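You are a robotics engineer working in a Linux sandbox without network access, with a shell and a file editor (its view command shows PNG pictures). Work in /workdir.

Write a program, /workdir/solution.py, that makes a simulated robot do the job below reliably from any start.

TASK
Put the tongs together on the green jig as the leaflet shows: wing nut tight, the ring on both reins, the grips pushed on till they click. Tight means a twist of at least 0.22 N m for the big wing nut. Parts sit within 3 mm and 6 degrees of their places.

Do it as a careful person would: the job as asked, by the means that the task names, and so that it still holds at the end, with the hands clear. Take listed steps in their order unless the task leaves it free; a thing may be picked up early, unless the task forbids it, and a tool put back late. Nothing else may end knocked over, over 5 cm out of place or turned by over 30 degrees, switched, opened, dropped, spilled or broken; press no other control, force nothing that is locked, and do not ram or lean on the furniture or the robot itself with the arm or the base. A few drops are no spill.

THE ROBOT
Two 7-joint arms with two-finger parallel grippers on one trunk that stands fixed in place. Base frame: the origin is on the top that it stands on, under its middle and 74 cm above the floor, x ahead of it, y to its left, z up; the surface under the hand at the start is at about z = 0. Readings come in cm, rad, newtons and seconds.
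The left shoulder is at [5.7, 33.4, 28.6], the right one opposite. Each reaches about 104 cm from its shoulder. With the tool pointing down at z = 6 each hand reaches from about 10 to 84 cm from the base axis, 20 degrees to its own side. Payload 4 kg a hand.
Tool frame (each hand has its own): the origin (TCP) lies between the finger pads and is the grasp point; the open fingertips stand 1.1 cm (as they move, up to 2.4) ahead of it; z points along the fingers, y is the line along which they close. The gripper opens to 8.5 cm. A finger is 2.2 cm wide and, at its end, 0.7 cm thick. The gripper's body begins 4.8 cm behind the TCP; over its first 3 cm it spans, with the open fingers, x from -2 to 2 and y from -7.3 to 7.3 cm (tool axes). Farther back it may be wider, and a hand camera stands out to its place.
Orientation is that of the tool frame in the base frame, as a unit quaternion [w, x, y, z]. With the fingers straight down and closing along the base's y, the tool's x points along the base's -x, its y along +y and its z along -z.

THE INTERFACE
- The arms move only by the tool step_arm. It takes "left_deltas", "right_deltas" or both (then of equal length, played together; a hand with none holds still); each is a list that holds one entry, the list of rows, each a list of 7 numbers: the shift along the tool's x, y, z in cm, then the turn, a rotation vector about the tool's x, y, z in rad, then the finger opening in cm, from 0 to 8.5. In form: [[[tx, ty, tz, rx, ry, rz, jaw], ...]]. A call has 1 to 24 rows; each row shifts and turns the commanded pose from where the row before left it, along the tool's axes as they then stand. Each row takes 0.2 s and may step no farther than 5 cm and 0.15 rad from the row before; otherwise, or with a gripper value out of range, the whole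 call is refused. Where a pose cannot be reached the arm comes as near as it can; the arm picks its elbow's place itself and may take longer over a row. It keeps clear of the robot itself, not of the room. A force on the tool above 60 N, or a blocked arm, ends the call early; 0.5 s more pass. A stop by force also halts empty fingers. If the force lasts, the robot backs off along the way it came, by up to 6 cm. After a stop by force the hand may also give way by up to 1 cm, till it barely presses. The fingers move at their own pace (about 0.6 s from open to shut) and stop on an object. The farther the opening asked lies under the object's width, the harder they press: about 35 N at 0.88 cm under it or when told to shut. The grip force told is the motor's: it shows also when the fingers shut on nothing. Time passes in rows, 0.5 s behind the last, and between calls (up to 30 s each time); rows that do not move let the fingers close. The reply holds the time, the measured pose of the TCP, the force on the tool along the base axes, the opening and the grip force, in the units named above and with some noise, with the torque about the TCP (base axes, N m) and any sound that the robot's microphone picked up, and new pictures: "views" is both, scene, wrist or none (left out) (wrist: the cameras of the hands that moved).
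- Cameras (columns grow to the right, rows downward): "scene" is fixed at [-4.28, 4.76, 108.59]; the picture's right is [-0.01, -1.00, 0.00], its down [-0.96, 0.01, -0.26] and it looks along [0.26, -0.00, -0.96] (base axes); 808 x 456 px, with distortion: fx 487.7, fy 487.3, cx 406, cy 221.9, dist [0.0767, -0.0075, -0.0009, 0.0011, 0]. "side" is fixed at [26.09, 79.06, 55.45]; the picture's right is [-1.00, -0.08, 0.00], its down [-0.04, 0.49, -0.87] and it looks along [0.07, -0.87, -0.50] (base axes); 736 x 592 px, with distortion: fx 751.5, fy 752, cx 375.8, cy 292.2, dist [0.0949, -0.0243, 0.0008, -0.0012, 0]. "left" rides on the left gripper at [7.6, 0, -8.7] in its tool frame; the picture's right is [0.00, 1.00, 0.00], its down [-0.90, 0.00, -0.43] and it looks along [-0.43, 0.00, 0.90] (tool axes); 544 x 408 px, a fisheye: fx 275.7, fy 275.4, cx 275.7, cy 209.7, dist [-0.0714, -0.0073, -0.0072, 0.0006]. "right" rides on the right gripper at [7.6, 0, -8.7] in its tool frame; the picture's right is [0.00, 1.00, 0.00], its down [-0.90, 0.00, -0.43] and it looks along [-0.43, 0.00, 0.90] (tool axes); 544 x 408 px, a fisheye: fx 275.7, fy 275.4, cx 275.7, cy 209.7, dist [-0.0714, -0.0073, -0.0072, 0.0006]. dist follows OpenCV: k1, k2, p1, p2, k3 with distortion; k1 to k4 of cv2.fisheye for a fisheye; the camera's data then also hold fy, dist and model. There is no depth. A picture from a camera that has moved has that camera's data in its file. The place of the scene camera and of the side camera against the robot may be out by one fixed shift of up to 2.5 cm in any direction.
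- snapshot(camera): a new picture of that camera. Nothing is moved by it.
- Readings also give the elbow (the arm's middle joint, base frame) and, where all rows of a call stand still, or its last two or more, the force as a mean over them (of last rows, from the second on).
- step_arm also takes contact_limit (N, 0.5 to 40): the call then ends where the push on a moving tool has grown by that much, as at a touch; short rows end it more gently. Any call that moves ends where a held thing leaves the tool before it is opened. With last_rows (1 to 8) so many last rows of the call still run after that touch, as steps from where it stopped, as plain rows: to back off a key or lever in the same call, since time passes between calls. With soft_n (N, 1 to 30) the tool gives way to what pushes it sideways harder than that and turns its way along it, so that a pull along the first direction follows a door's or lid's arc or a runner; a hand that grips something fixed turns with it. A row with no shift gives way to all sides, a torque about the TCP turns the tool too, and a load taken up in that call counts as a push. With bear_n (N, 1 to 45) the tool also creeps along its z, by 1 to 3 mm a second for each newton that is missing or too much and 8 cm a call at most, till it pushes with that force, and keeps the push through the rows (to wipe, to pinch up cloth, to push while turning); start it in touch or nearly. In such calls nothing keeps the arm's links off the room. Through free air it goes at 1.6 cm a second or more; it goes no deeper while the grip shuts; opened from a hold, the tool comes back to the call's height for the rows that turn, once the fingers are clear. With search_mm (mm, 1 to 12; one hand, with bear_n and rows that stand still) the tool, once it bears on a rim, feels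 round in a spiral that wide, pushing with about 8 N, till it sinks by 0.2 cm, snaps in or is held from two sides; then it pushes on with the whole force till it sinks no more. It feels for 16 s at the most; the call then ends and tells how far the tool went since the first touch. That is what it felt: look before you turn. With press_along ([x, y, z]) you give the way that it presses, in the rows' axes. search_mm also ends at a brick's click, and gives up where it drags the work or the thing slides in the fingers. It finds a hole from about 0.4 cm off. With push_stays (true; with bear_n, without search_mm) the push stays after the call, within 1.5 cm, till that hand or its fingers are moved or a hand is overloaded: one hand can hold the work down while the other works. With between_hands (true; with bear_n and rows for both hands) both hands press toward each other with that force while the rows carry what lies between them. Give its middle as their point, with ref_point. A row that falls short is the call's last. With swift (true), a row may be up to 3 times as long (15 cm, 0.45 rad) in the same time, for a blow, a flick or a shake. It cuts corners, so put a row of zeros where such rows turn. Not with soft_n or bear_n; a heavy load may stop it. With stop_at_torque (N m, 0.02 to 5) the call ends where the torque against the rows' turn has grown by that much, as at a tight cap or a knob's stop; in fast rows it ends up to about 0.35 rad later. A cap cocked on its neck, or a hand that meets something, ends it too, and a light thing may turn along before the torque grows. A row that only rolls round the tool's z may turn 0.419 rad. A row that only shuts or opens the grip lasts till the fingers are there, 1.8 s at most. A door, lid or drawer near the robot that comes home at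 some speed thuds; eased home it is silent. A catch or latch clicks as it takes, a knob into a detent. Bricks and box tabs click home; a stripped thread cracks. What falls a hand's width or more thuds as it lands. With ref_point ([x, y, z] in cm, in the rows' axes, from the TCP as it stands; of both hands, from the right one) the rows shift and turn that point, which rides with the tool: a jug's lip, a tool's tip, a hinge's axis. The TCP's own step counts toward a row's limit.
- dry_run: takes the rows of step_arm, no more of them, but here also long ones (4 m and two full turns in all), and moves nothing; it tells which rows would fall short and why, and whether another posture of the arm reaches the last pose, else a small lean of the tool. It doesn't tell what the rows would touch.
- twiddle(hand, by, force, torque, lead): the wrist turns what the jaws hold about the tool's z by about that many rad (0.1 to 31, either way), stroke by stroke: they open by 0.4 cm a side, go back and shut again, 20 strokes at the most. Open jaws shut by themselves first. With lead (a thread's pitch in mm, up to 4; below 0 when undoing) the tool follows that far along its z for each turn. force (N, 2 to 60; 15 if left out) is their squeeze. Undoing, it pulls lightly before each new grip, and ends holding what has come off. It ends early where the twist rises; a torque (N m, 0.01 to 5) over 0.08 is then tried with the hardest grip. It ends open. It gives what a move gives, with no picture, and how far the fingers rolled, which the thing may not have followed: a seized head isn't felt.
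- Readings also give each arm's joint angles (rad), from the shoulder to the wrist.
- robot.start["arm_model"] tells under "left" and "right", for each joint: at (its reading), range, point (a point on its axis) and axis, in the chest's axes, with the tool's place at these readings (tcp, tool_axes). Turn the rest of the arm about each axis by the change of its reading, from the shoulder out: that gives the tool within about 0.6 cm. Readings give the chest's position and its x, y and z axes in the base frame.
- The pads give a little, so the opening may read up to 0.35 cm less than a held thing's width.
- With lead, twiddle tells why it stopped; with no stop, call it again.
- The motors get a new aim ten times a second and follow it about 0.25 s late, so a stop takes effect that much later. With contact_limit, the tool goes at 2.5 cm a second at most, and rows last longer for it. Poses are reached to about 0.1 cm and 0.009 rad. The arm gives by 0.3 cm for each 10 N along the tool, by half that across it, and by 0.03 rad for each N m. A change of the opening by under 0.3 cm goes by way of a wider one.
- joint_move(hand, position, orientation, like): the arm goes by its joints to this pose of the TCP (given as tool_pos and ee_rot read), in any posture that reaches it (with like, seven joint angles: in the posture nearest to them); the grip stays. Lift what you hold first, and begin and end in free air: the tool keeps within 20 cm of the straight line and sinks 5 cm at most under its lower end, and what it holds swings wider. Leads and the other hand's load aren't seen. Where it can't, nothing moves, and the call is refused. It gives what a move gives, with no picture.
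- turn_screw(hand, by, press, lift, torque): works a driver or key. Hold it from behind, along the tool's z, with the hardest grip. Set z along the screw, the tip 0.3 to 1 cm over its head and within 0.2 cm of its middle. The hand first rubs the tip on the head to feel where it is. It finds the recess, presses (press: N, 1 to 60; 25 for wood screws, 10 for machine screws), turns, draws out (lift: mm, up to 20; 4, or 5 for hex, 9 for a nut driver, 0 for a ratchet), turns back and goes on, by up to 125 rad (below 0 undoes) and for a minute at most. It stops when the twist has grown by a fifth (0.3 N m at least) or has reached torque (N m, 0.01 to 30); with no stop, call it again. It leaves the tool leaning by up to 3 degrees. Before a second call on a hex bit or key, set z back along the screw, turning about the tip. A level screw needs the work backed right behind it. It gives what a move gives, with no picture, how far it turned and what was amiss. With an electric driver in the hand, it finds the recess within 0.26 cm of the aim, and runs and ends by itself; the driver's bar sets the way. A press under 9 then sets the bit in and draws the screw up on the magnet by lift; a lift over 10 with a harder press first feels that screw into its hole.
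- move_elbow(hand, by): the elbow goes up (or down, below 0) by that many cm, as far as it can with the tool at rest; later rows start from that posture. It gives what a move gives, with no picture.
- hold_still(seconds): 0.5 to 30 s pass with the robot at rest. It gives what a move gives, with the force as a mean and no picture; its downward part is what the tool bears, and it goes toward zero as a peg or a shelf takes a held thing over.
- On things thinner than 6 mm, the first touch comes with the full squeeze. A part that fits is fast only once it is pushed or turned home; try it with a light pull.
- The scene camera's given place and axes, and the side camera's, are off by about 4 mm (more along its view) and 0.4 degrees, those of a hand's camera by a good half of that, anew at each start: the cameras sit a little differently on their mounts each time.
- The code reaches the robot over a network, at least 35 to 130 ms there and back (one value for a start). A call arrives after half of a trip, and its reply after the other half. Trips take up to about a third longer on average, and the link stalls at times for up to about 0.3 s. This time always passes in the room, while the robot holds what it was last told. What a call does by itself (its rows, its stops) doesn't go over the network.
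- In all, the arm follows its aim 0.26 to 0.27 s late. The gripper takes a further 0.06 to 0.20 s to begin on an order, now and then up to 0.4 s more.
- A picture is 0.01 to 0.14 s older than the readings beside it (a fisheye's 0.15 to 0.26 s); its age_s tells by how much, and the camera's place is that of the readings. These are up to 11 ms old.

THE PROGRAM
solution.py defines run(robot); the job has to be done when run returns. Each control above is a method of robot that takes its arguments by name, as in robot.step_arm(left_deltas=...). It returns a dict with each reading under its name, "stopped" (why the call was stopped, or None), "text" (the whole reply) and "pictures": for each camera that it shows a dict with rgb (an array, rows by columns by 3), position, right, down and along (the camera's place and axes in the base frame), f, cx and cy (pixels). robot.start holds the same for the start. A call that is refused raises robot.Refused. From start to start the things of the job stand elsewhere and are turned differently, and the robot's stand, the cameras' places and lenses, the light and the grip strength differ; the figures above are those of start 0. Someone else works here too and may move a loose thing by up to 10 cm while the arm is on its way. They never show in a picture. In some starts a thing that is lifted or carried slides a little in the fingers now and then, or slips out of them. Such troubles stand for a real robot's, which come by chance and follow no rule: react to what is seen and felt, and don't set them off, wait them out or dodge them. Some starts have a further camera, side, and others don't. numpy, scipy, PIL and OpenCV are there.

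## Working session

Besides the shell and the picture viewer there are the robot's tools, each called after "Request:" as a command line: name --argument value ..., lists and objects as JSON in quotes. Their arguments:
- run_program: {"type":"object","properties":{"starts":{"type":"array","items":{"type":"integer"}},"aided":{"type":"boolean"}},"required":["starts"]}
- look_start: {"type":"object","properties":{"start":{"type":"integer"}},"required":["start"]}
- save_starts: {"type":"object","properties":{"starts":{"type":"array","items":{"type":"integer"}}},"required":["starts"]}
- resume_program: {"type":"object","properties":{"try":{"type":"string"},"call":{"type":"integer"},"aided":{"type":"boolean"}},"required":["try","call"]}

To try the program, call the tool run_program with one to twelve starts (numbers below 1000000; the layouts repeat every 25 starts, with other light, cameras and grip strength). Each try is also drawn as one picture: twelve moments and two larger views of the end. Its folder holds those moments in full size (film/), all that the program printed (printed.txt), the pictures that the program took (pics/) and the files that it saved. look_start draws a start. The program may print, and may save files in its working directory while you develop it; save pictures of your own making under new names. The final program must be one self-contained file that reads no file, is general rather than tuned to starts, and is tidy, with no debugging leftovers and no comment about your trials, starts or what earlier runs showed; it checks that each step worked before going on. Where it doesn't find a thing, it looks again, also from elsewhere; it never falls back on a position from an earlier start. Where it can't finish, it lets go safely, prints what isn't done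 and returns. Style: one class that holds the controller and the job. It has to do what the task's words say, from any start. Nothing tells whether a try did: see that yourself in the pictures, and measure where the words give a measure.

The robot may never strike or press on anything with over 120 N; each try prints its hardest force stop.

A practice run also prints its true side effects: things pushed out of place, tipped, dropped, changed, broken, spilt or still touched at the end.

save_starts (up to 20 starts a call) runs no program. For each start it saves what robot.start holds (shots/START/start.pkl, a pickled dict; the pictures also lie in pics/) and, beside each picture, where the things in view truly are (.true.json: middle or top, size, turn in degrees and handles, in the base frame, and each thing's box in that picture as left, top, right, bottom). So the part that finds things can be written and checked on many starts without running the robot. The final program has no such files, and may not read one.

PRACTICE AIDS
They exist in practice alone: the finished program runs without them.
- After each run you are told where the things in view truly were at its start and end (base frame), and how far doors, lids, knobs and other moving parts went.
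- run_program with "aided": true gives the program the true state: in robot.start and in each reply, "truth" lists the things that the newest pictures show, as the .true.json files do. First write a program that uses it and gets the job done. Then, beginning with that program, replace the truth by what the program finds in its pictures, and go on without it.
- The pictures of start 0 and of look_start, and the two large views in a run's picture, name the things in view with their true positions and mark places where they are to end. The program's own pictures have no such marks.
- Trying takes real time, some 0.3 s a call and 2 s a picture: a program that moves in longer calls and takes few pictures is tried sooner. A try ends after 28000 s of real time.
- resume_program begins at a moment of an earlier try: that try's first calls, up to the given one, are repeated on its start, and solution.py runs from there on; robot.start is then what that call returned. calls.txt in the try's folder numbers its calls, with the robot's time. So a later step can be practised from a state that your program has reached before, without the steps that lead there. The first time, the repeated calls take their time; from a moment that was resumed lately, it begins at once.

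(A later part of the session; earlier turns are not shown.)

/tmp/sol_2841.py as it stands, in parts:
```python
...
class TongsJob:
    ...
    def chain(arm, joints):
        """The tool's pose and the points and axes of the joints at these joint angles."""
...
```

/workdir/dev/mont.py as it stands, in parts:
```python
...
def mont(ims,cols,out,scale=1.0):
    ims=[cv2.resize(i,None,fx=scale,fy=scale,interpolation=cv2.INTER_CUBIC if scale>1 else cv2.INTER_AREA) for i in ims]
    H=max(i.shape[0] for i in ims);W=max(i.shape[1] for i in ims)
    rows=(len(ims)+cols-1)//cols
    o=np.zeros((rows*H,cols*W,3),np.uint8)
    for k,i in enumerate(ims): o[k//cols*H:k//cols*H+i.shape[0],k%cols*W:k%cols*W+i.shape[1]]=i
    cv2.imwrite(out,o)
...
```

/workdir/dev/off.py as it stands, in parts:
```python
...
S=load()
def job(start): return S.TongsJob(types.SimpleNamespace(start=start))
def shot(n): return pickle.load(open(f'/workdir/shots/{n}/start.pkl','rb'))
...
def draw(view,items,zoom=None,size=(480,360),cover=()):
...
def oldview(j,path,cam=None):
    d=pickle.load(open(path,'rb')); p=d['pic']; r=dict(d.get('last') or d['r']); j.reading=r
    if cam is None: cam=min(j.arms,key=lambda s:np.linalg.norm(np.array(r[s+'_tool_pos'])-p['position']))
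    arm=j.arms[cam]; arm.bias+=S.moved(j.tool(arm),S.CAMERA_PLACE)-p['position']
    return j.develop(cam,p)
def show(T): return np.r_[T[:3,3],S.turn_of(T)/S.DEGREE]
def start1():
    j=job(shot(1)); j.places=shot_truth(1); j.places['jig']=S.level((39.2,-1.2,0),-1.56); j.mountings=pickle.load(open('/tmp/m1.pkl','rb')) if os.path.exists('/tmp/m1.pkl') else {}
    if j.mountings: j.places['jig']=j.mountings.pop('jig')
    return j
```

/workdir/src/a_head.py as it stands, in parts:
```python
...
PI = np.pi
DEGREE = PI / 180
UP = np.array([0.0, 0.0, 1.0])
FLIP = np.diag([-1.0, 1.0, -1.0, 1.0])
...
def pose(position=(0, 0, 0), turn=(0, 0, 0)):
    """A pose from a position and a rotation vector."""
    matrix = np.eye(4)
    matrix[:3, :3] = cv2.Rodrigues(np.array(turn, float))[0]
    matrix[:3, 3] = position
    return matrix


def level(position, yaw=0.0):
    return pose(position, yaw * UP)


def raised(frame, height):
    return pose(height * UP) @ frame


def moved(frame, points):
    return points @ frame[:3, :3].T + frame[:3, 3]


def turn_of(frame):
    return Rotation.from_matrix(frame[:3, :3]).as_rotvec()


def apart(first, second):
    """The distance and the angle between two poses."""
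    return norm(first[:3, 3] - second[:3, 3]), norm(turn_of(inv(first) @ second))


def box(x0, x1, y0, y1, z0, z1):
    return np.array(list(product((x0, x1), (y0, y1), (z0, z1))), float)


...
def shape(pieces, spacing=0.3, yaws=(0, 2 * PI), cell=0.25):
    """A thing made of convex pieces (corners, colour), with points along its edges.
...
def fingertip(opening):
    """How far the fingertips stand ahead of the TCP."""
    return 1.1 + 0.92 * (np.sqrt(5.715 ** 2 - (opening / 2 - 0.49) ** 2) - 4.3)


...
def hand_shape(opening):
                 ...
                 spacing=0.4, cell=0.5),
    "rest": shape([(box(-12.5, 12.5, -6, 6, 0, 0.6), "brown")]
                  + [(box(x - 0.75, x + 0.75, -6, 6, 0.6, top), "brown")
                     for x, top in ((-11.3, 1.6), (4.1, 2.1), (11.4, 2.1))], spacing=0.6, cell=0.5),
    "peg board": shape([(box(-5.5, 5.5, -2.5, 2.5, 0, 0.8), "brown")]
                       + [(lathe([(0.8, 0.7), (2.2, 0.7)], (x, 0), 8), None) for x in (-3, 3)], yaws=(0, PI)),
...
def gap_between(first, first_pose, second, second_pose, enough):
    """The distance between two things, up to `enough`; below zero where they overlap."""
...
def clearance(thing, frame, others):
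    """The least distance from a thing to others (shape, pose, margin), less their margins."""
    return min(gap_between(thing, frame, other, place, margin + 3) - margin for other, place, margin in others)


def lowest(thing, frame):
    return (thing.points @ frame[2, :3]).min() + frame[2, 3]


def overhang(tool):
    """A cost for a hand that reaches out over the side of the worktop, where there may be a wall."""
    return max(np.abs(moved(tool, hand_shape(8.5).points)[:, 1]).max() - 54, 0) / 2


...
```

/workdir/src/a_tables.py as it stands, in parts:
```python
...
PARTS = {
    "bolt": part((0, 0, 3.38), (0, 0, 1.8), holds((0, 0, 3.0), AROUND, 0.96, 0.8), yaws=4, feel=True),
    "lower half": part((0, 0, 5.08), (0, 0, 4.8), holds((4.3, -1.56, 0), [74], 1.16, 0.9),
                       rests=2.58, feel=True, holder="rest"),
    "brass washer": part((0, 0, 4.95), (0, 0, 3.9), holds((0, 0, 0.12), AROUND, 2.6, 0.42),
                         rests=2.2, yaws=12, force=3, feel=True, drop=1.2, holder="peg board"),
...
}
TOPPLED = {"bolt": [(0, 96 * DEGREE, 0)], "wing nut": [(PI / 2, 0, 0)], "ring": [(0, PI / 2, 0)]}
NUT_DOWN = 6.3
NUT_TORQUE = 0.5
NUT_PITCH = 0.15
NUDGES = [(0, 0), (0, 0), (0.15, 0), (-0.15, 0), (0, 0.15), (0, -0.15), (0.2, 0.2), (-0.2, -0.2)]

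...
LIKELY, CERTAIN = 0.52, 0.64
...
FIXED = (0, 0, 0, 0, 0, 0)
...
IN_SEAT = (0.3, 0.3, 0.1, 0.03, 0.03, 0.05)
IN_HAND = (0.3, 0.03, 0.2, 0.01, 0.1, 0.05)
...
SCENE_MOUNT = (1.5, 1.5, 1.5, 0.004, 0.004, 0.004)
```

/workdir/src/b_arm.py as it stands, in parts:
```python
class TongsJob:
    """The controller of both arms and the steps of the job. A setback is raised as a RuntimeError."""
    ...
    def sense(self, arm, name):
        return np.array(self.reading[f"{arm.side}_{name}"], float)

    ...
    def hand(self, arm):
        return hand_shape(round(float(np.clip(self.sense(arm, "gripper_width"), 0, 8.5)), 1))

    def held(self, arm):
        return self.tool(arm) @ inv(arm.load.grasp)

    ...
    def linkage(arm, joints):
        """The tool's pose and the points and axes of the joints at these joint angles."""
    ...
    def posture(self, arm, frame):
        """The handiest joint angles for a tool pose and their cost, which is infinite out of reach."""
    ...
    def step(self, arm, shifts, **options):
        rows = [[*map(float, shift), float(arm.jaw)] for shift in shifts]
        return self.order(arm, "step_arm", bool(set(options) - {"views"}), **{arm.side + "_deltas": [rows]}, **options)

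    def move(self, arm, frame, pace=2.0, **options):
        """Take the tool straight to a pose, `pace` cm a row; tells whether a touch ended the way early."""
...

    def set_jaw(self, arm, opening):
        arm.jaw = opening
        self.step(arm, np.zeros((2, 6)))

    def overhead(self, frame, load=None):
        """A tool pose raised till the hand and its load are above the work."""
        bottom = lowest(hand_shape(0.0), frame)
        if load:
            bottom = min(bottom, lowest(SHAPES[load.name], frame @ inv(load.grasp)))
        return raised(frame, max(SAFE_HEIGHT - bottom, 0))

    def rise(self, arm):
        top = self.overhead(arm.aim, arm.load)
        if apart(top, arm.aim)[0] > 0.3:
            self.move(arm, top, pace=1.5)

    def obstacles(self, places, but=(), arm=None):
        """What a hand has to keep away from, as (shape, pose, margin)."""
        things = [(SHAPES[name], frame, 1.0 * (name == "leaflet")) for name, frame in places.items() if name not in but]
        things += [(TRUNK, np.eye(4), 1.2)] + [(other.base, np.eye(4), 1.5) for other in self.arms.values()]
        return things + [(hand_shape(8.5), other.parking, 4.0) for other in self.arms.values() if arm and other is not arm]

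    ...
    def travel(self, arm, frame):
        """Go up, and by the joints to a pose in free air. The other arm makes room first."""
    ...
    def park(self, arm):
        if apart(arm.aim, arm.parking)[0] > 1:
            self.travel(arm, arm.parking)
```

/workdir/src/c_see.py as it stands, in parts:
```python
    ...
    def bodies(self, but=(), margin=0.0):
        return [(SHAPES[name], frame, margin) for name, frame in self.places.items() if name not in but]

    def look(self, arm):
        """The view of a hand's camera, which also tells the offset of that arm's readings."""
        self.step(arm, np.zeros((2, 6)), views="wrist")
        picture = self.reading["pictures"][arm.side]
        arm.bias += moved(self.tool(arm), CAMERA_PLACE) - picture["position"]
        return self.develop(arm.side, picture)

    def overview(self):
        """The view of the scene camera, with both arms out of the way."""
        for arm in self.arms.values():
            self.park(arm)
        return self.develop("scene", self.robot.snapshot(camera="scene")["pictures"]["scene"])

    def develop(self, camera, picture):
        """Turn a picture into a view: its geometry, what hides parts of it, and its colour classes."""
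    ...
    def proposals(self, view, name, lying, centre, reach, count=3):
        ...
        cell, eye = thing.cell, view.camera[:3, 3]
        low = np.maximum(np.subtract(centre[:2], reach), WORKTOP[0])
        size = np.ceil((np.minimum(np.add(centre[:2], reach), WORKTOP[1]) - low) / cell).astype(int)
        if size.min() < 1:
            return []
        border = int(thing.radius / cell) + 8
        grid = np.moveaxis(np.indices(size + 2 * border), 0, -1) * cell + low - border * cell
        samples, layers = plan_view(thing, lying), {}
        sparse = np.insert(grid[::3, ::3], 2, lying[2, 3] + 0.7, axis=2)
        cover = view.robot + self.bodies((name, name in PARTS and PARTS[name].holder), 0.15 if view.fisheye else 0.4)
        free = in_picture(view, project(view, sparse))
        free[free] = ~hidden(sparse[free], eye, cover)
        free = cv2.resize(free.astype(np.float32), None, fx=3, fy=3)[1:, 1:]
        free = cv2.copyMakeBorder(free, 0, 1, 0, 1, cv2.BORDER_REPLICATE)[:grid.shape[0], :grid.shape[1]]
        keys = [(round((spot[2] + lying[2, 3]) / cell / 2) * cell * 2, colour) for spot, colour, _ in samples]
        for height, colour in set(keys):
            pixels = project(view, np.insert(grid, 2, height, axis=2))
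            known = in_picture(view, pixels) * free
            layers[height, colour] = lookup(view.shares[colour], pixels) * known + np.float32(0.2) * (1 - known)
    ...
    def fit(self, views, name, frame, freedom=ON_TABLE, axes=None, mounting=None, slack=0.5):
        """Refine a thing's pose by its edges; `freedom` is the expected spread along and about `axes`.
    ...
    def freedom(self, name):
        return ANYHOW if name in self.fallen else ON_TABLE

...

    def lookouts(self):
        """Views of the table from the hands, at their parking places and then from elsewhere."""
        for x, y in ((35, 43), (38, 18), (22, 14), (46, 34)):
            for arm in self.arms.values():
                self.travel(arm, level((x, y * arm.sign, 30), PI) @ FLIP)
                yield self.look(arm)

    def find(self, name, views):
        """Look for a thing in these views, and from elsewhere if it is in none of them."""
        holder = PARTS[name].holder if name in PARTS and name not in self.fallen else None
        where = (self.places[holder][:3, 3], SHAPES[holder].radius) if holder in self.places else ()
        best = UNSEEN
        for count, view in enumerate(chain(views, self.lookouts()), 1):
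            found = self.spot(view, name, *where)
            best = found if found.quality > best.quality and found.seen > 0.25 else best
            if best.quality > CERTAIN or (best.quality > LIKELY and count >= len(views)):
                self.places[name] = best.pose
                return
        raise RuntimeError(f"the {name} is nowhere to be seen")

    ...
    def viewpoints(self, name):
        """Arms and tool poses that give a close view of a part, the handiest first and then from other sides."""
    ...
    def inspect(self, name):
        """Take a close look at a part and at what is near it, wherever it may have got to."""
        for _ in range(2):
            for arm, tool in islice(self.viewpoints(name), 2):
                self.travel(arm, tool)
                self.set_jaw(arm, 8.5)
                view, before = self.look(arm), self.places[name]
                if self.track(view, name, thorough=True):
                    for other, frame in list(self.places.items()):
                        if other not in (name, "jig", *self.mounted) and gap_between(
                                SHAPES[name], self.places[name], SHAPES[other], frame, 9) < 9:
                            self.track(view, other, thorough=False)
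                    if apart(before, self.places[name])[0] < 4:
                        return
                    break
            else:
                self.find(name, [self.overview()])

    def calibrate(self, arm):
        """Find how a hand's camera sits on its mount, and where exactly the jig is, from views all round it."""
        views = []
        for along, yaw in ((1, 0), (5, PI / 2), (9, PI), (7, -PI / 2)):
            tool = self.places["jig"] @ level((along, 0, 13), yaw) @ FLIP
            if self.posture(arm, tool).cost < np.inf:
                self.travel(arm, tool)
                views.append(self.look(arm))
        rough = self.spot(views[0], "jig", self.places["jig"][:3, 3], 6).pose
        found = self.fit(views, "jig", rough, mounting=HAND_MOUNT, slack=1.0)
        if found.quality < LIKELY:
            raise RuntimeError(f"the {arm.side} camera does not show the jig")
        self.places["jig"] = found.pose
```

View /tmp/a.png

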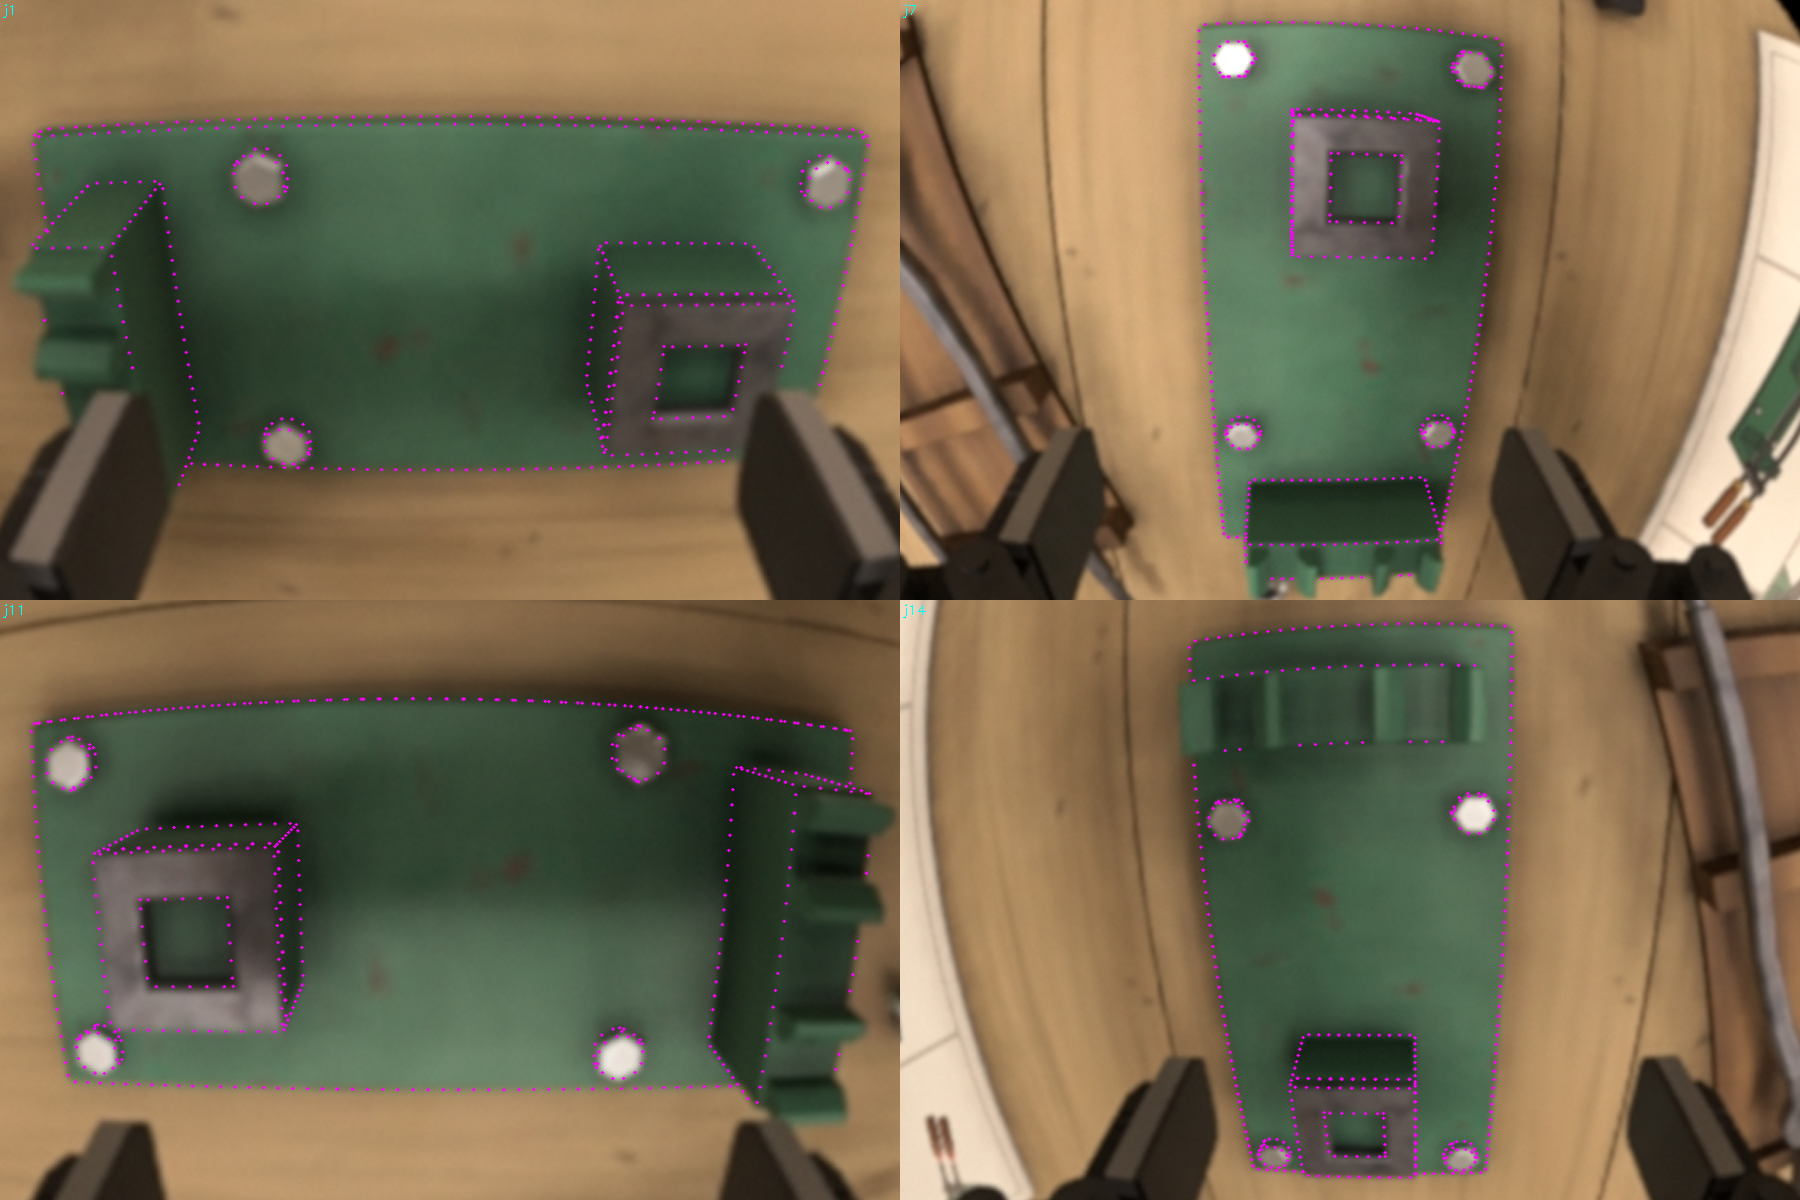

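```bash
cd /workdir/src; cat > d_plan.py <<'E'
    # ------------------------------------------------------------------------------------------ planning

    def seats(self, name):
        """The poses in which a part may be put on the jig."""
        part = PARTS[name]
        rolls = [0, PI] if name == "ring" else [0]
        return [self.places["jig"] @ level(part.seat, 2 * PI * count / part.yaws) @ pose(turn=(roll, 0, 0))
                for count, roll in product(range(part.yaws), rolls)]

    def entry(self, name, seat):
        return pose(self.places["jig"][:3, :3] @ PARTS[name].entry) @ seat

    @staticmethod
    def grasps(name, frame, mounting):
        """Ways to take a part from where it lies: the hold and the tool's pose in the part's frame."""
        for hold, side, tilt in product(PARTS[name].holds, (1, -1), TILTS):
            point, across = moved(frame, hold.point), side * frame[:3, :3] @ hold.across
            if abs(across[2]) < 0.25 and (hold.mounts or not mounting):
                down = (across[2] * across - UP) / np.sqrt(1 - across[2] ** 2)
                tool = pose(point)
                tool[:3, :3] = np.c_[np.cross(across, down), across, down]
                room = point[2] - min(0.15, point[2] / 3) - abs(across[2]) * (hold.width / 2 + 0.7)
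                aside = 0 if room - 1.1 * abs(np.sin(tilt)) > hold.depth * np.cos(tilt) else np.clip(tilt, -0.6, 0.6)
                depth = min(hold.depth, (room - (1.1 - abs(aside)) * abs(np.sin(tilt))) / np.cos(tilt))
                tool = tool @ pose(turn=(0, tilt, 0)) @ pose((aside, 0, depth - fingertip(hold.width)))
                if depth > -0.1:
                    yield Record(name=name, grasp=inv(frame) @ tool, width=hold.width, opening=hold.opening,
                                 cost=hold.cost + 3 * abs(tilt) + hold.depth - depth)

    def effort(self, arm, tools, openings, things):
        """How awkward it is to come down to these tool poses; infinite where that cannot be done."""
        top = self.overhead(tools[0])
        if min(lowest(hand_shape(opening), tools[0]) for opening in openings) < 0 or tools[0][2, 2] > -0.45:
            return np.inf
        cost = max(self.posture(arm, tool).cost for tool in (*tools, top)) + overhang(top)
        for tool, height, opening in product(tools, (0, 2, 5), openings):
            if cost < np.inf and (height == 0 or opening == openings[0]):
                gap = clearance(hand_shape(opening), raised(tool, height), things)
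                cost += 4 * max(0.4 - gap, 0) if gap > 0.08 else np.inf
        return cost

    def plan(self, name, places, goals=None, enough=0.3):
        """The easiest way to bring a part to its seat, or else to one of these goals; None if there is none."""
        part, frame, mounting = PARTS[name], places[name], goals is None
        others = {side: self.obstacles(places, (name,), arm) for side, arm in self.arms.items()}
        loose = [thing for thing in self.obstacles(places, (name,)) if clearance(SHAPES[name], frame, [thing]) > 0.1]
        if min(clearance(SHAPES[name], raised(frame, height), loose) for height in np.arange(1, 9, 0.7)) < -0.1:
            return None
        best, efforts = Record(cost=np.inf), {}

        def delivery(arm, load, goal):
            tools = [raised(goal, part.drop) @ load.grasp] + ([self.entry(name, goal) @ load.grasp] if mounting else [])
            key = (arm.side, load.width, (tools[0].round(2) + 0.0).tobytes())
            if key not in efforts:
                efforts[key] = self.effort(arm, tools, (round(load.width + 0.7, 1), load.width), others[arm.side])
                efforts[key] += 3 * np.arccos(min(-tools[0][2, 2], 1))
                if mounting and name == "wing nut" and efforts[key] < np.inf and not self.can_wind(arm, tools[0]):
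                    efforts[key] = np.inf
            return efforts[key]

        for load, arm in product(sorted(self.grasps(name, frame, mounting), key=lambda load: load.cost),
                                 self.arms.values()):
            tool = frame @ load.grasp
            cost = load.cost + 0.2 * apart(arm.aim, tool)[1] + 0.5 * (arm.aim is arm.parking)
            if cost + enough < best.cost and cost + self.posture(arm, tool).cost + enough < best.cost:
                cost += self.effort(arm, [tool], (load.opening, load.width), others[arm.side])
                if cost < np.inf and gap_between(hand_shape(load.opening), tool, SHAPES[name], frame, 1) > 0.15:
                    for goal in sorted(goals or self.seats(name), key=lambda goal: apart(goal, frame)[1]):
                        total = cost + 0.1 * apart(goal, frame)[1]
                        if total + enough < best.cost and total + delivery(arm, load, goal) < best.cost:
                            best = Record(cost=total + delivery(arm, load, goal), arm=arm, load=load, goal=goal)
        return best if best.cost < np.inf else None

    def can_wind(self, arm, tool):
        """Whether the hand stands upright and has half a turn to go from this pose."""
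        joints = self.posture(arm, tool).joints
        way = np.sign(self.linkage(arm, joints)[2][6] @ tool[:3, 2])
        return tool[2, 2] < -0.997 and arm.limits[6, 0] + 0.3 < joints[6] + way * PI < arm.limits[6, 1] - 0.3

    def foreseen(self, name):
        """The places of all things as they will be when it is this part's turn."""
        earlier = list(PARTS)[:list(PARTS).index(name)]
        return {**self.places, **{other: self.seats(other)[0] for other in earlier if other not in self.mounted}}

    def plan_detour(self, name):
        """A way to set a part down at a free place from which it can be mounted; None if there is none."""
        frame, future = self.places[name], self.foreseen(name)
        things = self.obstacles(self.places, (name,)) + [(SHAPES[other], self.seats(other)[0], 0) for other in PARTS]
        attitudes = [np.eye(4)] + ([pose(-frame[:3, 3]) @ frame] if frame[2, 2] < 0.9 else [])
        spots = sorted(product(range(24, 53, 4), range(-42, 43, 4)),
                       key=lambda spot: norm(spot - frame[:2, 3]) + norm(spot - self.places["jig"][:2, 3]))
        for room, attitude in product((5, 2.5), attitudes):
            attitude = raised(attitude, -lowest(SHAPES[name], attitude))
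            choices = ([goal for goal in (level((*spot, 0), yaw) @ attitude for yaw in np.arange(4) * PI / 2)
                        if min(gap_between(SHAPES[name], goal, thing, place, room + margin) - margin
                               for thing, place, margin in things) > room - 0.01] for spot in spots)
            for goals in islice(filter(None, choices), 0, 24, 3):
                goals = [goal for goal in goals if self.plan(name, {**future, name: goal}, enough=20)]
                plan = self.plan(name, self.places, goals) if goals else None
                if plan:
                    return plan
        return None

E
cat > e_job.py <<'E'
    # ------------------------------------------------------------------------------------------ handling

    def pick(self, plan):
        arm, load, name = plan.arm, plan.load, plan.load.name
        tool = self.places[name] @ load.grasp
        self.travel(arm, self.overhead(tool))
        arm.jaw = load.opening
        top = -lowest(SHAPES[name], FLIP @ self.places[name])
        hover = max(top + 1.2 - lowest(hand_shape(load.opening), tool), 2)
        self.approach(arm, raised(tool, hover))
        found = self.fit([self.look(arm)], name, self.places[name], self.freedom(name))
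        if found.quality < LIKELY or apart(found.pose, self.places[name])[0] > 0.7:
            raise RuntimeError(f"the {name} is no longer where it was")
        self.places[name] = found.pose
        tool = found.pose @ load.grasp
        self.move(arm, raised(tool, hover))
        if self.move(arm, tool, pace=0.35, contact_limit=5) and apart(arm.aim, tool)[0] > 0.3:
            raise RuntimeError(f"the fingers meet something beside the {name}")
        self.set_jaw(arm, max(load.width - 1.2, 0))
        if abs(self.sense(arm, "gripper_width") - load.width) > 0.3:
            raise RuntimeError(f"the fingers do not hold the {name} as planned")
        load.source = self.places.pop(name)
        load.grasp, arm.load = inv(load.source) @ self.tool(arm), load
        self.move(arm, raised(arm.aim, 1.5), pace=0.5)
        self.rise(arm)
        self.check_hold(arm)

    def approach(self, arm, frame):
        if self.move(arm, frame, pace=0.5, contact_limit=6):
            raise RuntimeError(f"something is in the way of the {arm.side} hand")

    def check_hold(self, arm):
        """Look how the load sits between the fingers, where it may have slid or turned."""
        view, name = self.look(arm), arm.load.name
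        tool = self.tool(arm)
        pads, frame = tool @ pose((0, 0, 1.7)), tool @ inv(arm.load.grasp)
        best = self.fit([view], name, frame, IN_HAND, pads, slack=0.3)
        for x, z, turn in product((0, -0.5, 0.5), (0, 0.5, 1.0), (0, -0.2, 0.2)):
            if best.quality < CERTAIN:
                start = pads @ pose((x, 0, z), (0, turn, 0)) @ inv(pads) @ frame
                best = max(best, self.fit([view], name, start, IN_HAND, pads), key=lambda found: found.quality - 0.05 * (found is not best))
        arm.load.grasp = inv(best.pose) @ tool

    def present(self, arm, frame):
        """Carry the load to a pose, and correct for how it sits in the hand by then."""
        self.travel(arm, self.overhead(frame @ arm.load.grasp, arm.load))
        self.approach(arm, frame @ arm.load.grasp)
        self.check_hold(arm)

    def let_go(self, arm):
        load, self.places[arm.load.name], arm.load = arm.load, self.held(arm), None
        self.set_jaw(arm, round(load.width + 0.7, 1))

    def set_down(self, arm, frame):
        self.present(arm, raised(frame, 1.5))
        self.move(arm, raised(frame, -0.4) @ arm.load.grasp, pace=0.2, contact_limit=3)
        name = arm.load.name
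        self.let_go(arm)
        self.places[name] = frame
        self.rise(arm)

    def insert(self, arm, seat):
        """Bring the load from its entry into its seat, trying round about where it meets an edge."""
        name, part = arm.load.name, PARTS[arm.load.name]
        entry = self.entry(name, seat)
        back = (entry - seat)[:3, 3] / norm(part.entry)
        sideways = self.places["jig"][:3, 1]

        def short():
            fingers = lowest(SHAPES[name], self.held(arm)) - lowest(self.hand(arm), self.tool(arm)) if part.drop else 0
            return (self.held(arm) - seat)[:3, 3] @ back - np.clip(fingers, 0, part.drop) > 0.22

        for across, up in NUDGES:
            self.present(arm, entry)
            nudge = across * sideways + up * np.cross(back, sideways)
            self.move(arm, pose(nudge) @ entry @ arm.load.grasp)
            self.move(arm, pose(nudge - part.beyond * back) @ seat @ arm.load.grasp, pace=0.2, contact_limit=part.force)
            for _ in range(2):
                if part.feel and short():
                    self.step(arm, np.zeros((2, 6)), bear_n=part.force + 1, search_mm=4,
                              press_along=(-back @ arm.aim[:3, :3]).tolist())
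            if not short() and ("grip" not in name or self.has_clicked(arm, back)):
                return
            self.move(arm, pose(back * ((entry - self.held(arm))[:3, 3] @ back)) @ arm.aim, pace=0.5)
        raise RuntimeError(f"the {name} does not go into its place")

    def has_clicked(self, arm, back):
        """Whether the held grip was heard to click, or else withstands a light pull."""
        if self.reading.get("heard"):
            return True
        start = arm.aim
        fast = self.move(arm, pose(0.8 * back) @ start, pace=0.1, contact_limit=self.sense(arm, "force") @ back + 6)
        return fast and apart(arm.aim, start)[0] < 0.4

    def wind(self, arm):
        """Run the nut down the bolt by half turns, till it takes the wanted torque."""
        start = arm.aim.copy()
        start[:3, 3] = moved(self.places["jig"], (NUT_DOWN + 0.4 + fingertip(1.75)) * UP)
        stroke = np.tile([0, 0, NUT_PITCH / 20, 0, 0, PI / 10], (10, 1))
        self.step(arm, stroke * (1, 1, 0, 1, 1, 1), bear_n=3, stop_at_torque=0.3)
        self.let_go(arm)
        for count in range(20):
            self.set_jaw(arm, 6.0)
            self.step(arm, stroke * (0, 0, 0, 0, 0, -abs(turn_of(inv(start) @ arm.aim)[2]) / PI))
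E

```

```text
(no output)
```

```bash
cd /workdir/src; python3 - <<'E'
s=open('e_job.py').read()
s=s[:s.index('    def wind(self')]
s=s.replace('''        if abs(self.sense(arm, "gripper_width") - load.width) > 0.3:
''','''        if abs(self.sense(arm, "gripper_width") - load.width) > 0.3:
            self.set_jaw(arm, load.opening)
''')
s=s.replace('''                best = max(best, self.fit([view], name, start, IN_HAND, pads), key=lambda found: found.quality - 0.05 * (found is not best))
''','''                found = self.fit([view], name, start, IN_HAND, pads)
                best = found if found.quality > best.quality + 0.05 else best
''')
s+='''    def wind(self, arm):
        """Run the held nut down the bolt by half turns, till it takes the wanted torque."""
        load, start = arm.load, arm.aim.copy()
        start[:3, 3] = moved(self.places["jig"], (NUT_DOWN + 0.4 + fingertip(load.width)) * UP)
        self.roll(arm, PI, bear_n=3)
        for _ in range(120):
            turned = (turn_of(inv(start) @ arm.aim)[2] + 1) % (2 * PI) - 1
            twist = self.sense(arm, "ft_torque")[2]
            if twist > NUT_TORQUE:
                return
            if turned < PI - 0.03:
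                self.roll(arm, min(PI - turned, PI if twist < 0.12 else 0.1), stop_at_torque=0.3)
                continue
            self.let_go(arm, 6.0)
            self.roll(arm, -turned)
            self.move(arm, start)
            self.set_jaw(arm, 0.0)
            load.grasp, arm.load = inv(level(moved(self.places["jig"], NUT_DOWN * UP)) @ FLIP
                                       @ pose(turn=turn_of(FLIP @ start))) @ start @ FLIP @ FLIP, load
        raise RuntimeError("the wing nut does not get tight")

'''
s=s[:s.index('    def wind(self')]+'''    def wind(self, arm):
        """Run the held nut down the bolt by half turns, till it takes the wanted torque."""
        load, start = arm.load, arm.aim.copy()
        start[:3, 3] = moved(self.places["jig"], (NUT_DOWN + 0.4 + fingertip(load.width)) * UP)
        self.roll(arm, PI, bear_n=3)
        for _ in range(120):
            turned = (turn_of(inv(start) @ arm.aim)[2] + 1) % (2 * PI) - 1
            twist = self.sense(arm, "ft_torque")[2]
            if twist > NUT_TORQUE:
                return
            if turned < PI - 0.03:
                self.roll(arm, min(PI - turned, PI if twist < 0.12 else 0.1), stop_at_torque=0.3)
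            else:
                self.let_go(arm, 6.0)
                self.roll(arm, -turned)
                self.move(arm, start)
                arm.load = load
                self.set_jaw(arm, 0.0)
        raise RuntimeError("the wing nut does not get tight")

    def confirm(self, arm, name, seat):
        """Look whether a part that was let go sits in its place, if need be from other sides too."""
        self.places[name] = seat
        for arm, tool in islice(chain([(arm, arm.aim)], self.viewpoints(name)), 4):
            self.travel(arm, tool)
            arm.jaw = 8.5
            found = self.fit([self.look(arm)], name, seat, IN_SEAT)
            distance, angle = apart(found.pose, seat)
            if found.quality > LIKELY and distance < 0.3 and angle < 6 * DEGREE:
                return
        self.fallen.add(name)
        raise RuntimeError(f"the {name} does not sit in its place")

    # ------------------------------------------------------------------------------------------ the steps

    def survey(self):
        """Find the jig, set all cameras true on it, and find everything else."""
        scene = self.overview()
        for name in ("leaflet", "jig"):
            self.find(name, [scene])
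        rough = self.places["jig"]
        for arm in self.arms.values():
            self.calibrate(arm)
        self.mountings["scene"] = inv(scene.given) @ pose((self.places["jig"] - rough)[:3, 3]) @ scene.given
        views = [self.overview(), *map(self.look, self.arms.values())]
        self.fit(views[:1], "jig", self.places["jig"], FIXED, mounting=SCENE_MOUNT)
        for name in ("leaflet", "lower half", "upper half", "first grip", "second grip", "peg board",
                     "brass washer", "steel washer", "ring", "bolt", "wing nut"):
            self.find(name, views)

    def set_aside(self, name):
        plan = self.plan_detour(name)
        if plan is None:
            raise RuntimeError(f"there is no way to take the {name}")
        self.pick(plan)
        self.set_down(plan.arm, plan.goal)

    def keep_at_hand(self, name):
        """Move a part away early if the tongs are going to cover it."""
        if self.plan(name, self.foreseen(name), enough=20) is None:
            self.inspect(name)
            self.set_aside(name)

    def mount(self, name):
        self.inspect(name)
        plan = self.plan(name, self.places)
        if plan is None:
            self.set_aside(name)
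            self.inspect(name)
            plan = self.plan(name, self.places)
        if plan is None:
            raise RuntimeError(f"there is no way to bring the {name} to its place")
        arm, seat = plan.arm, plan.goal
        self.pick(plan)
        self.insert(arm, seat)
        if name == "wing nut":
            self.wind(arm)
            seat = self.held(arm)
            seat[:3, 3] = moved(self.places["jig"], NUT_DOWN * UP)
        self.let_go(arm, 3.0 if name == "wing nut" else None)
        self.rise(arm)
        self.confirm(arm, name, seat)
        self.mounted.append(name)

    def recover(self):
        """Put back what a hand still holds, and get both hands clear of the work."""
        for arm in self.arms.values():
            if arm.load:
                self.set_down(arm, arm.load.source)
            self.rise(arm)

    def attempt(self, step, *arguments, tries=6):
        for remaining in reversed(range(tries)):
            try:
                return step(*arguments)
            except (RuntimeError, self.robot.Refused) as setback:
                if not remaining:
                    raise
                print(f"Trying again: {setback}.")
                self.recover()

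    def run(self):
        try:
            self.attempt(self.survey, tries=2)
            for name in ("wing nut", "ring", "first grip", "second grip"):
                self.attempt(self.keep_at_hand, name)
            for name in PARTS:
                self.attempt(self.mount, name)
            print("The tongs are put together.")
        except (RuntimeError, self.robot.Refused) as setback:
            print(f"Giving up: {setback}. Not in place: {', '.join(name for name in PARTS if name not in self.mounted)}.")
        self.recover()
        for arm in self.arms.values():
            self.park(arm)


def run(robot):
    TongsJob(robot).run()
'''
s=s.replace('''    def let_go(self, arm):
        load, self.places[arm.load.name], arm.load = arm.load, self.held(arm), None
        self.set_jaw(arm, round(load.width + 0.7, 1))
''','''    def let_go(self, arm, opening=None):
        load, self.places[arm.load.name], arm.load = arm.load, self.held(arm), None
        self.set_jaw(arm, opening or round(load.width + 0.7, 1))
''')
s=s.replace("        load.source = self.places.pop(name)\n","        load.source = self.places.pop(name)\n        self.fallen.discard(name)\n")
open('e_job.py','w').write(s)
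s=open('b_arm.py').read()
s=s.replace('''    def set_jaw(self''','''    def roll(self, arm, angle, **options):
        """Turn the tool about its own axis; a short turn is followed by a pause, for a steady reading."""
        count = int(abs(angle) / 0.33) + 1
        arm.aim = arm.aim @ pose(turn=angle * UP)
        self.step(arm, [(0, 0, 0, 0, 0, angle / count)] * count + [np.zeros(6)] * 3 * (count == 1), **options)

    def set_jaw(self''',1)
s=s.replace('''        self.rise(arm)
        start, hub''','''        self.rise(arm)
        if arm.aim is frame:
            return
        start, hub''')
open('b_arm.py','w').write(s)
s=open('a_tables.py').read().replace("NUT_PITCH = 0.15\n","").replace("NUT_TORQUE = 0.5","NUT_TORQUE = 0.45")
s=s.replace('rests=2.58, feel=True, holder="rest")','rests=2.58, feel=True)')
s=s.replace("TOPPLED =",'ON_REST = {"lower half": pose((-6.4, -2.2, 2.58)), "upper half": pose((-6.4, 2.2, 2.58))}\nTOPPLED =')
open('a_tables.py','w').write(s)
s=open('a_head.py').read()
a=s.index('    "rest": shape('); b=s.index('    "peg board": shape(')
s=s[:a]+'''    "rest": shape([(box(-12.5, 12.5, -6, 6, 0, 0.6), None)]
                  + [(box(x - 0.8, x + 0.8, -6, 6, 0.6, top), None) for x, top in ((-11.4, 1.6), (4.1, 2.1), (11.4, 2.1))],
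                  spacing=0.5),
'''+s[b:]
open('a_head.py','w').write(s)
s=open('c_see.py').read()
s=s.replace('''        cover = view.robot + self.bodies((name, name in PARTS and PARTS[name].holder), 0.15 if view.fisheye else 0.4)
''','''        cover = view.robot + self.bodies((name,), 0.15 if view.fisheye else 0.4)
''').replace("lying[2, 3] + 0.7, axis=2)","max(lying[2, 3], 0.5) + 0.5, axis=2)")
s=s.replace('''    def lookouts(self)''','''    def note(self, name, frame):
        """Keep a thing's place; a tong half that lies on the rest also tells where the rest is."""
        self.places[name] = frame
        if name in ON_REST and name not in self.fallen:
            self.places["rest"] = frame @ inv(ON_REST[name])

    def lookouts(self)''',1)
s=s.replace('''                self.places[name] = best.pose
                return
''','''                return self.note(name, best.pose)
''').replace('''            self.places[name] = best.pose
        return best''','''            self.note(name, best.pose)
        return best''').replace('(name, "jig", *self.mounted)','(name, "jig", "rest", *self.mounted)')
s=s.replace('''        for along, yaw in ((1, 0), (5, PI / 2), (9, PI), (7, -PI / 2)):
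            tool = self.places["jig"] @ level((along, 0, 13), yaw) @ FLIP
''','''        for along, height, yaw in ((8, 20, -PI / 2), (-1, 12, -PI / 2), (-2, 12, 0), (12, 13, PI / 2), (13, 12, PI)):
            tool = self.places["jig"] @ level((along, 0, height), yaw) @ FLIP
''')
s=s.replace('''                self.travel(arm, tool)
                self.set_jaw(arm, 8.5)
''','''                self.travel(arm, tool)
                self.set_jaw(arm, 8.5)
''')
open('c_see.py','w').write(s)
s=open('e_job.py').read().replace('''            arm.jaw = 8.5
            found = self.fit([self.look''','''            self.set_jaw(arm, 8.5)
            found = self.fit([self.look''')
open('e_job.py','w').write(s)
E
cat > /tmp/p1.py <<'E'
import sys; sys.path.insert(0,'/workdir/dev')
from off import *
from multiprocessing import Pool
cv2.setNumThreads(1)
R={r[0]:r for r in pickle.load(open('/tmp/scene.pkl','rb'))}
def world(n):
    _,out,T,_=R[n]; E={name:c[k][4] for name,c,k in out}
    d=np.median([(E[k]-T[k])[:3,3] for k in T if 'grip' not in k],0)*[1,1,0]
    P={k:S.pose(-d)@v for k,v in E.items()}; P.update(T)
    if 'rest' not in T: P['rest']=P['lower half']@np.linalg.inv(S.ON_REST['lower half'])
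    return P
def desc(p,P):
    if p is None: return 'NONE'
    t=P[p.load.name]@p.load.grasp; g=p.goal@p.load.grasp
    f=lambda t:'%4.0f/%2.0f'%(np.degrees(np.arctan2(-t[0,1],t[1,1])),np.degrees(np.arccos(min(1,-t[2,2]))))
    return f'{p.arm.side[0]} {f(t)}>{f(g)} o{p.load.opening} c{p.cost:.1f}'
def one(n):
    j=job(shot(n)); j.places=world(n); o=[]; t0=time.time()
    for a in j.arms.values(): a.aim=a.parking
    for name in ("wing nut", "ring", "first grip", "second grip"):
        if j.plan(name,j.foreseen(name),enough=20) is None:
            p=j.plan_detour(name); o.append(f'ASIDE {name} {desc(p,j.places)} {p and p.goal[:2,3]}')
            if p: j.places[name]=p.goal
    for name in S.PARTS:
        t=time.time(); p=j.plan(name,j.places)
        if p is None:
            p=j.plan_detour(name); o.append(f'aside {name} {desc(p,j.places)}')
            if p: j.places[name]=p.goal; p=j.plan(name,j.places)
        if p is None or p.cost>1.3 or time.time()-t>10: o.append(f'{name[:7]} {desc(p,j.places)} {time.time()-t:.0f}s')
        j.places[name]=p.goal if p else j.seats(name)[0]; j.mounted.append(name)
    return f'{n} {time.time()-t0:.0f}s: '+' | '.join(o)
if __name__=='__main__':
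    with Pool(2) as p:
        for r in p.imap(one,[int(a) for a in sys.argv[1:]] or range(15)): print(r,flush=True)
E
cd /workdir; time python3 /tmp/p1.py 0 1 2 3
```

```text
0 17s: ASIDE wing nut r  168/15>  90/15 o3.2 c3.6 [44. 18.] | upper h l  106/ 0> 106/ 0 o2.7 c1.7 0s | ring r -179/ 0> -90/ 0 o8.1 c3.6 1s
1 44s: ASIDE wing nut r -114/ 0> -90/ 0 o3.2 c0.8 [28. 14.] | lower h l   92/15>  74/15 o2.7 c2.4 1s | upper h r  124/ 0> 106/ 0 o2.7 c1.7 0s | first g r  -78/ 0> -90/ 0 o3.7 c2.0 0s
2 5s: upper h r  -93/ 0> -74/ 0 o2.7 c1.8 0s | wing nu r  -93/ 0> -90/ 0 o3.2 c1.6 0s | ring r -170/ 0> -90/ 0 o8.1 c2.2 0s | first g r  120/30>  90/30 o3.7 c5.8 2s
3 21s: ASIDE wing nut r -127/ 0> -90/ 0 o3.2 c0.7 [ 40. -30.] | aside lower half NONE | lower h NONE 15s | upper h r  128/ 0> 106/ 0 o2.7 c1.6 0s | ring l   89/ 0>  90/ 0 o8.1 c1.8 0s | first g r -118/15> -90/15 o3.7 c3.0 0s | second  l   92/ 0>  90/ 0 o3.7 c1.9 0s
real	0m45.817s
user	1m27.666s
sys	0m0.318s
```

```bash
cd /workdir; cat > /tmp/p2.py <<'E'
import sys; sys.path.insert(0,'/tmp')
from p1 import *
for n in range(15):
    j=job(shot(n)); P=world(n); name='lower half'; F=P[name]; o=[]
    for l in list(j.grasps(name,F,True)):
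        t=F@l.grasp
        if l.cost<.01: o.append('trunk %.1f R %.1f L %.1f'%(S.gap_between(S.hand_shape(l.opening),t,S.TRUNK,np.eye(4),9),j.posture(j.arms['right'],t).cost,j.posture(j.arms['left'],t).cost))
    print(n,t[:3,3],show(F)[5].round(),o)
E
python3 /tmp/p2.py; python3 - <<'E'
import cv2
a=cv2.imread('/workdir/runs/004_start1/film.png'); print(a.shape)
import sys; sys.path.insert(0,'/workdir/dev')
from off import *
j=start1(); ims=[]
for n in ('t3','t4','t2','t0'):
    v=oldview(j,f'runs/004_start1/{n}.pkl'); ims.append(draw(v,[(S.TRUNK,np.eye(4))],zoom=30,size=(640,480)))
for n in (3,9):
    s=shot(n); j=job(s); v=j.develop('side',s['pictures']['side']) if 'side' in s['pictures'] else j.develop('scene',s['pictures']['scene'])
    T=S.shape([(S.box(-10,9,-3,3,7,10),None)],1.); ims.append(draw(v,[(T,np.eye(4))],zoom=60,size=(640,480)))
mont(ims,3,'/tmp/a.png')
E
```

```text
0 [21.6  -0.15  3.33] -90.0 ['trunk 5.0 R 0.0 L 0.2', 'trunk 5.0 R 0.2 L 0.0']
1 [16.53 -4.77  3.33] -72.0 ['trunk 1.3 R 0.1 L 0.5', 'trunk 1.3 R 0.3 L 0.0']
2 [17.87 11.47  3.33] -109.0 ['trunk 2.7 R 0.0 L 1.1', 'trunk 1.5 R 0.0 L 0.8']
3 [13.93 -0.65  3.33] -68.0 ['trunk -0.8 R 0.0 L 0.2', 'trunk -0.8 R 0.2 L 0.0']
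4 [17.62 -7.92  3.33] -81.0 ['trunk 3.2 R 0.6 L 0.5', 'trunk 3.2 R 0.8 L 0.0']
5 [19.46  2.15  3.33] -67.0 ['trunk 3.5 R 0.0 L 0.2', 'trunk 3.5 R 0.5 L 0.0']
6 [19.44 -6.92  3.33] -94.0 ['trunk 3.3 R 0.3 L 0.2', 'trunk 3.3 R 0.3 L 0.0']
7 [14.37 -0.42  3.33] -84.0 ['trunk -0.7 R 0.0 L 0.5', 'trunk -0.7 R 0.2 L 0.0']
8 [13.51 11.51  3.33] -89.0 ['trunk 2.6 R 0.0 L inf', 'trunk 1.5 R 0.2 L inf']
9 [11.89  6.76  3.33] -81.0 ['trunk 0.7 R 0.0 L 0.5', 'trunk 0.7 R 0.2 L 0.3']
10 [24.07  6.99  3.33] -96.0 ['trunk 6.2 R 0.0 L 0.2', 'trunk 6.2 R 0.2 L 0.0']
11 [21.57 14.21  3.33] -80.0 ['trunk 9.0 R 0.0 L 1.1', 'trunk 9.0 R 0.6 L 0.8']
12 [15.62 -3.79  3.33] -69.0 ['trunk 0.7 R 0.0 L 0.2', 'trunk 0.7 R 0.2 L 0.0']
13 [15.6  -2.57  3.33] -95.0 ['trunk 0.3 R 0.0 L 0.2', 'trunk 0.3 R 0.0 L 0.0']
14 [18.02  1.88  3.33] -81.0 ['trunk 2.0 R 0.0 L 0.5', 'trunk 2.0 R 0.2 L 0.0']
(1000, 1280, 3)
```

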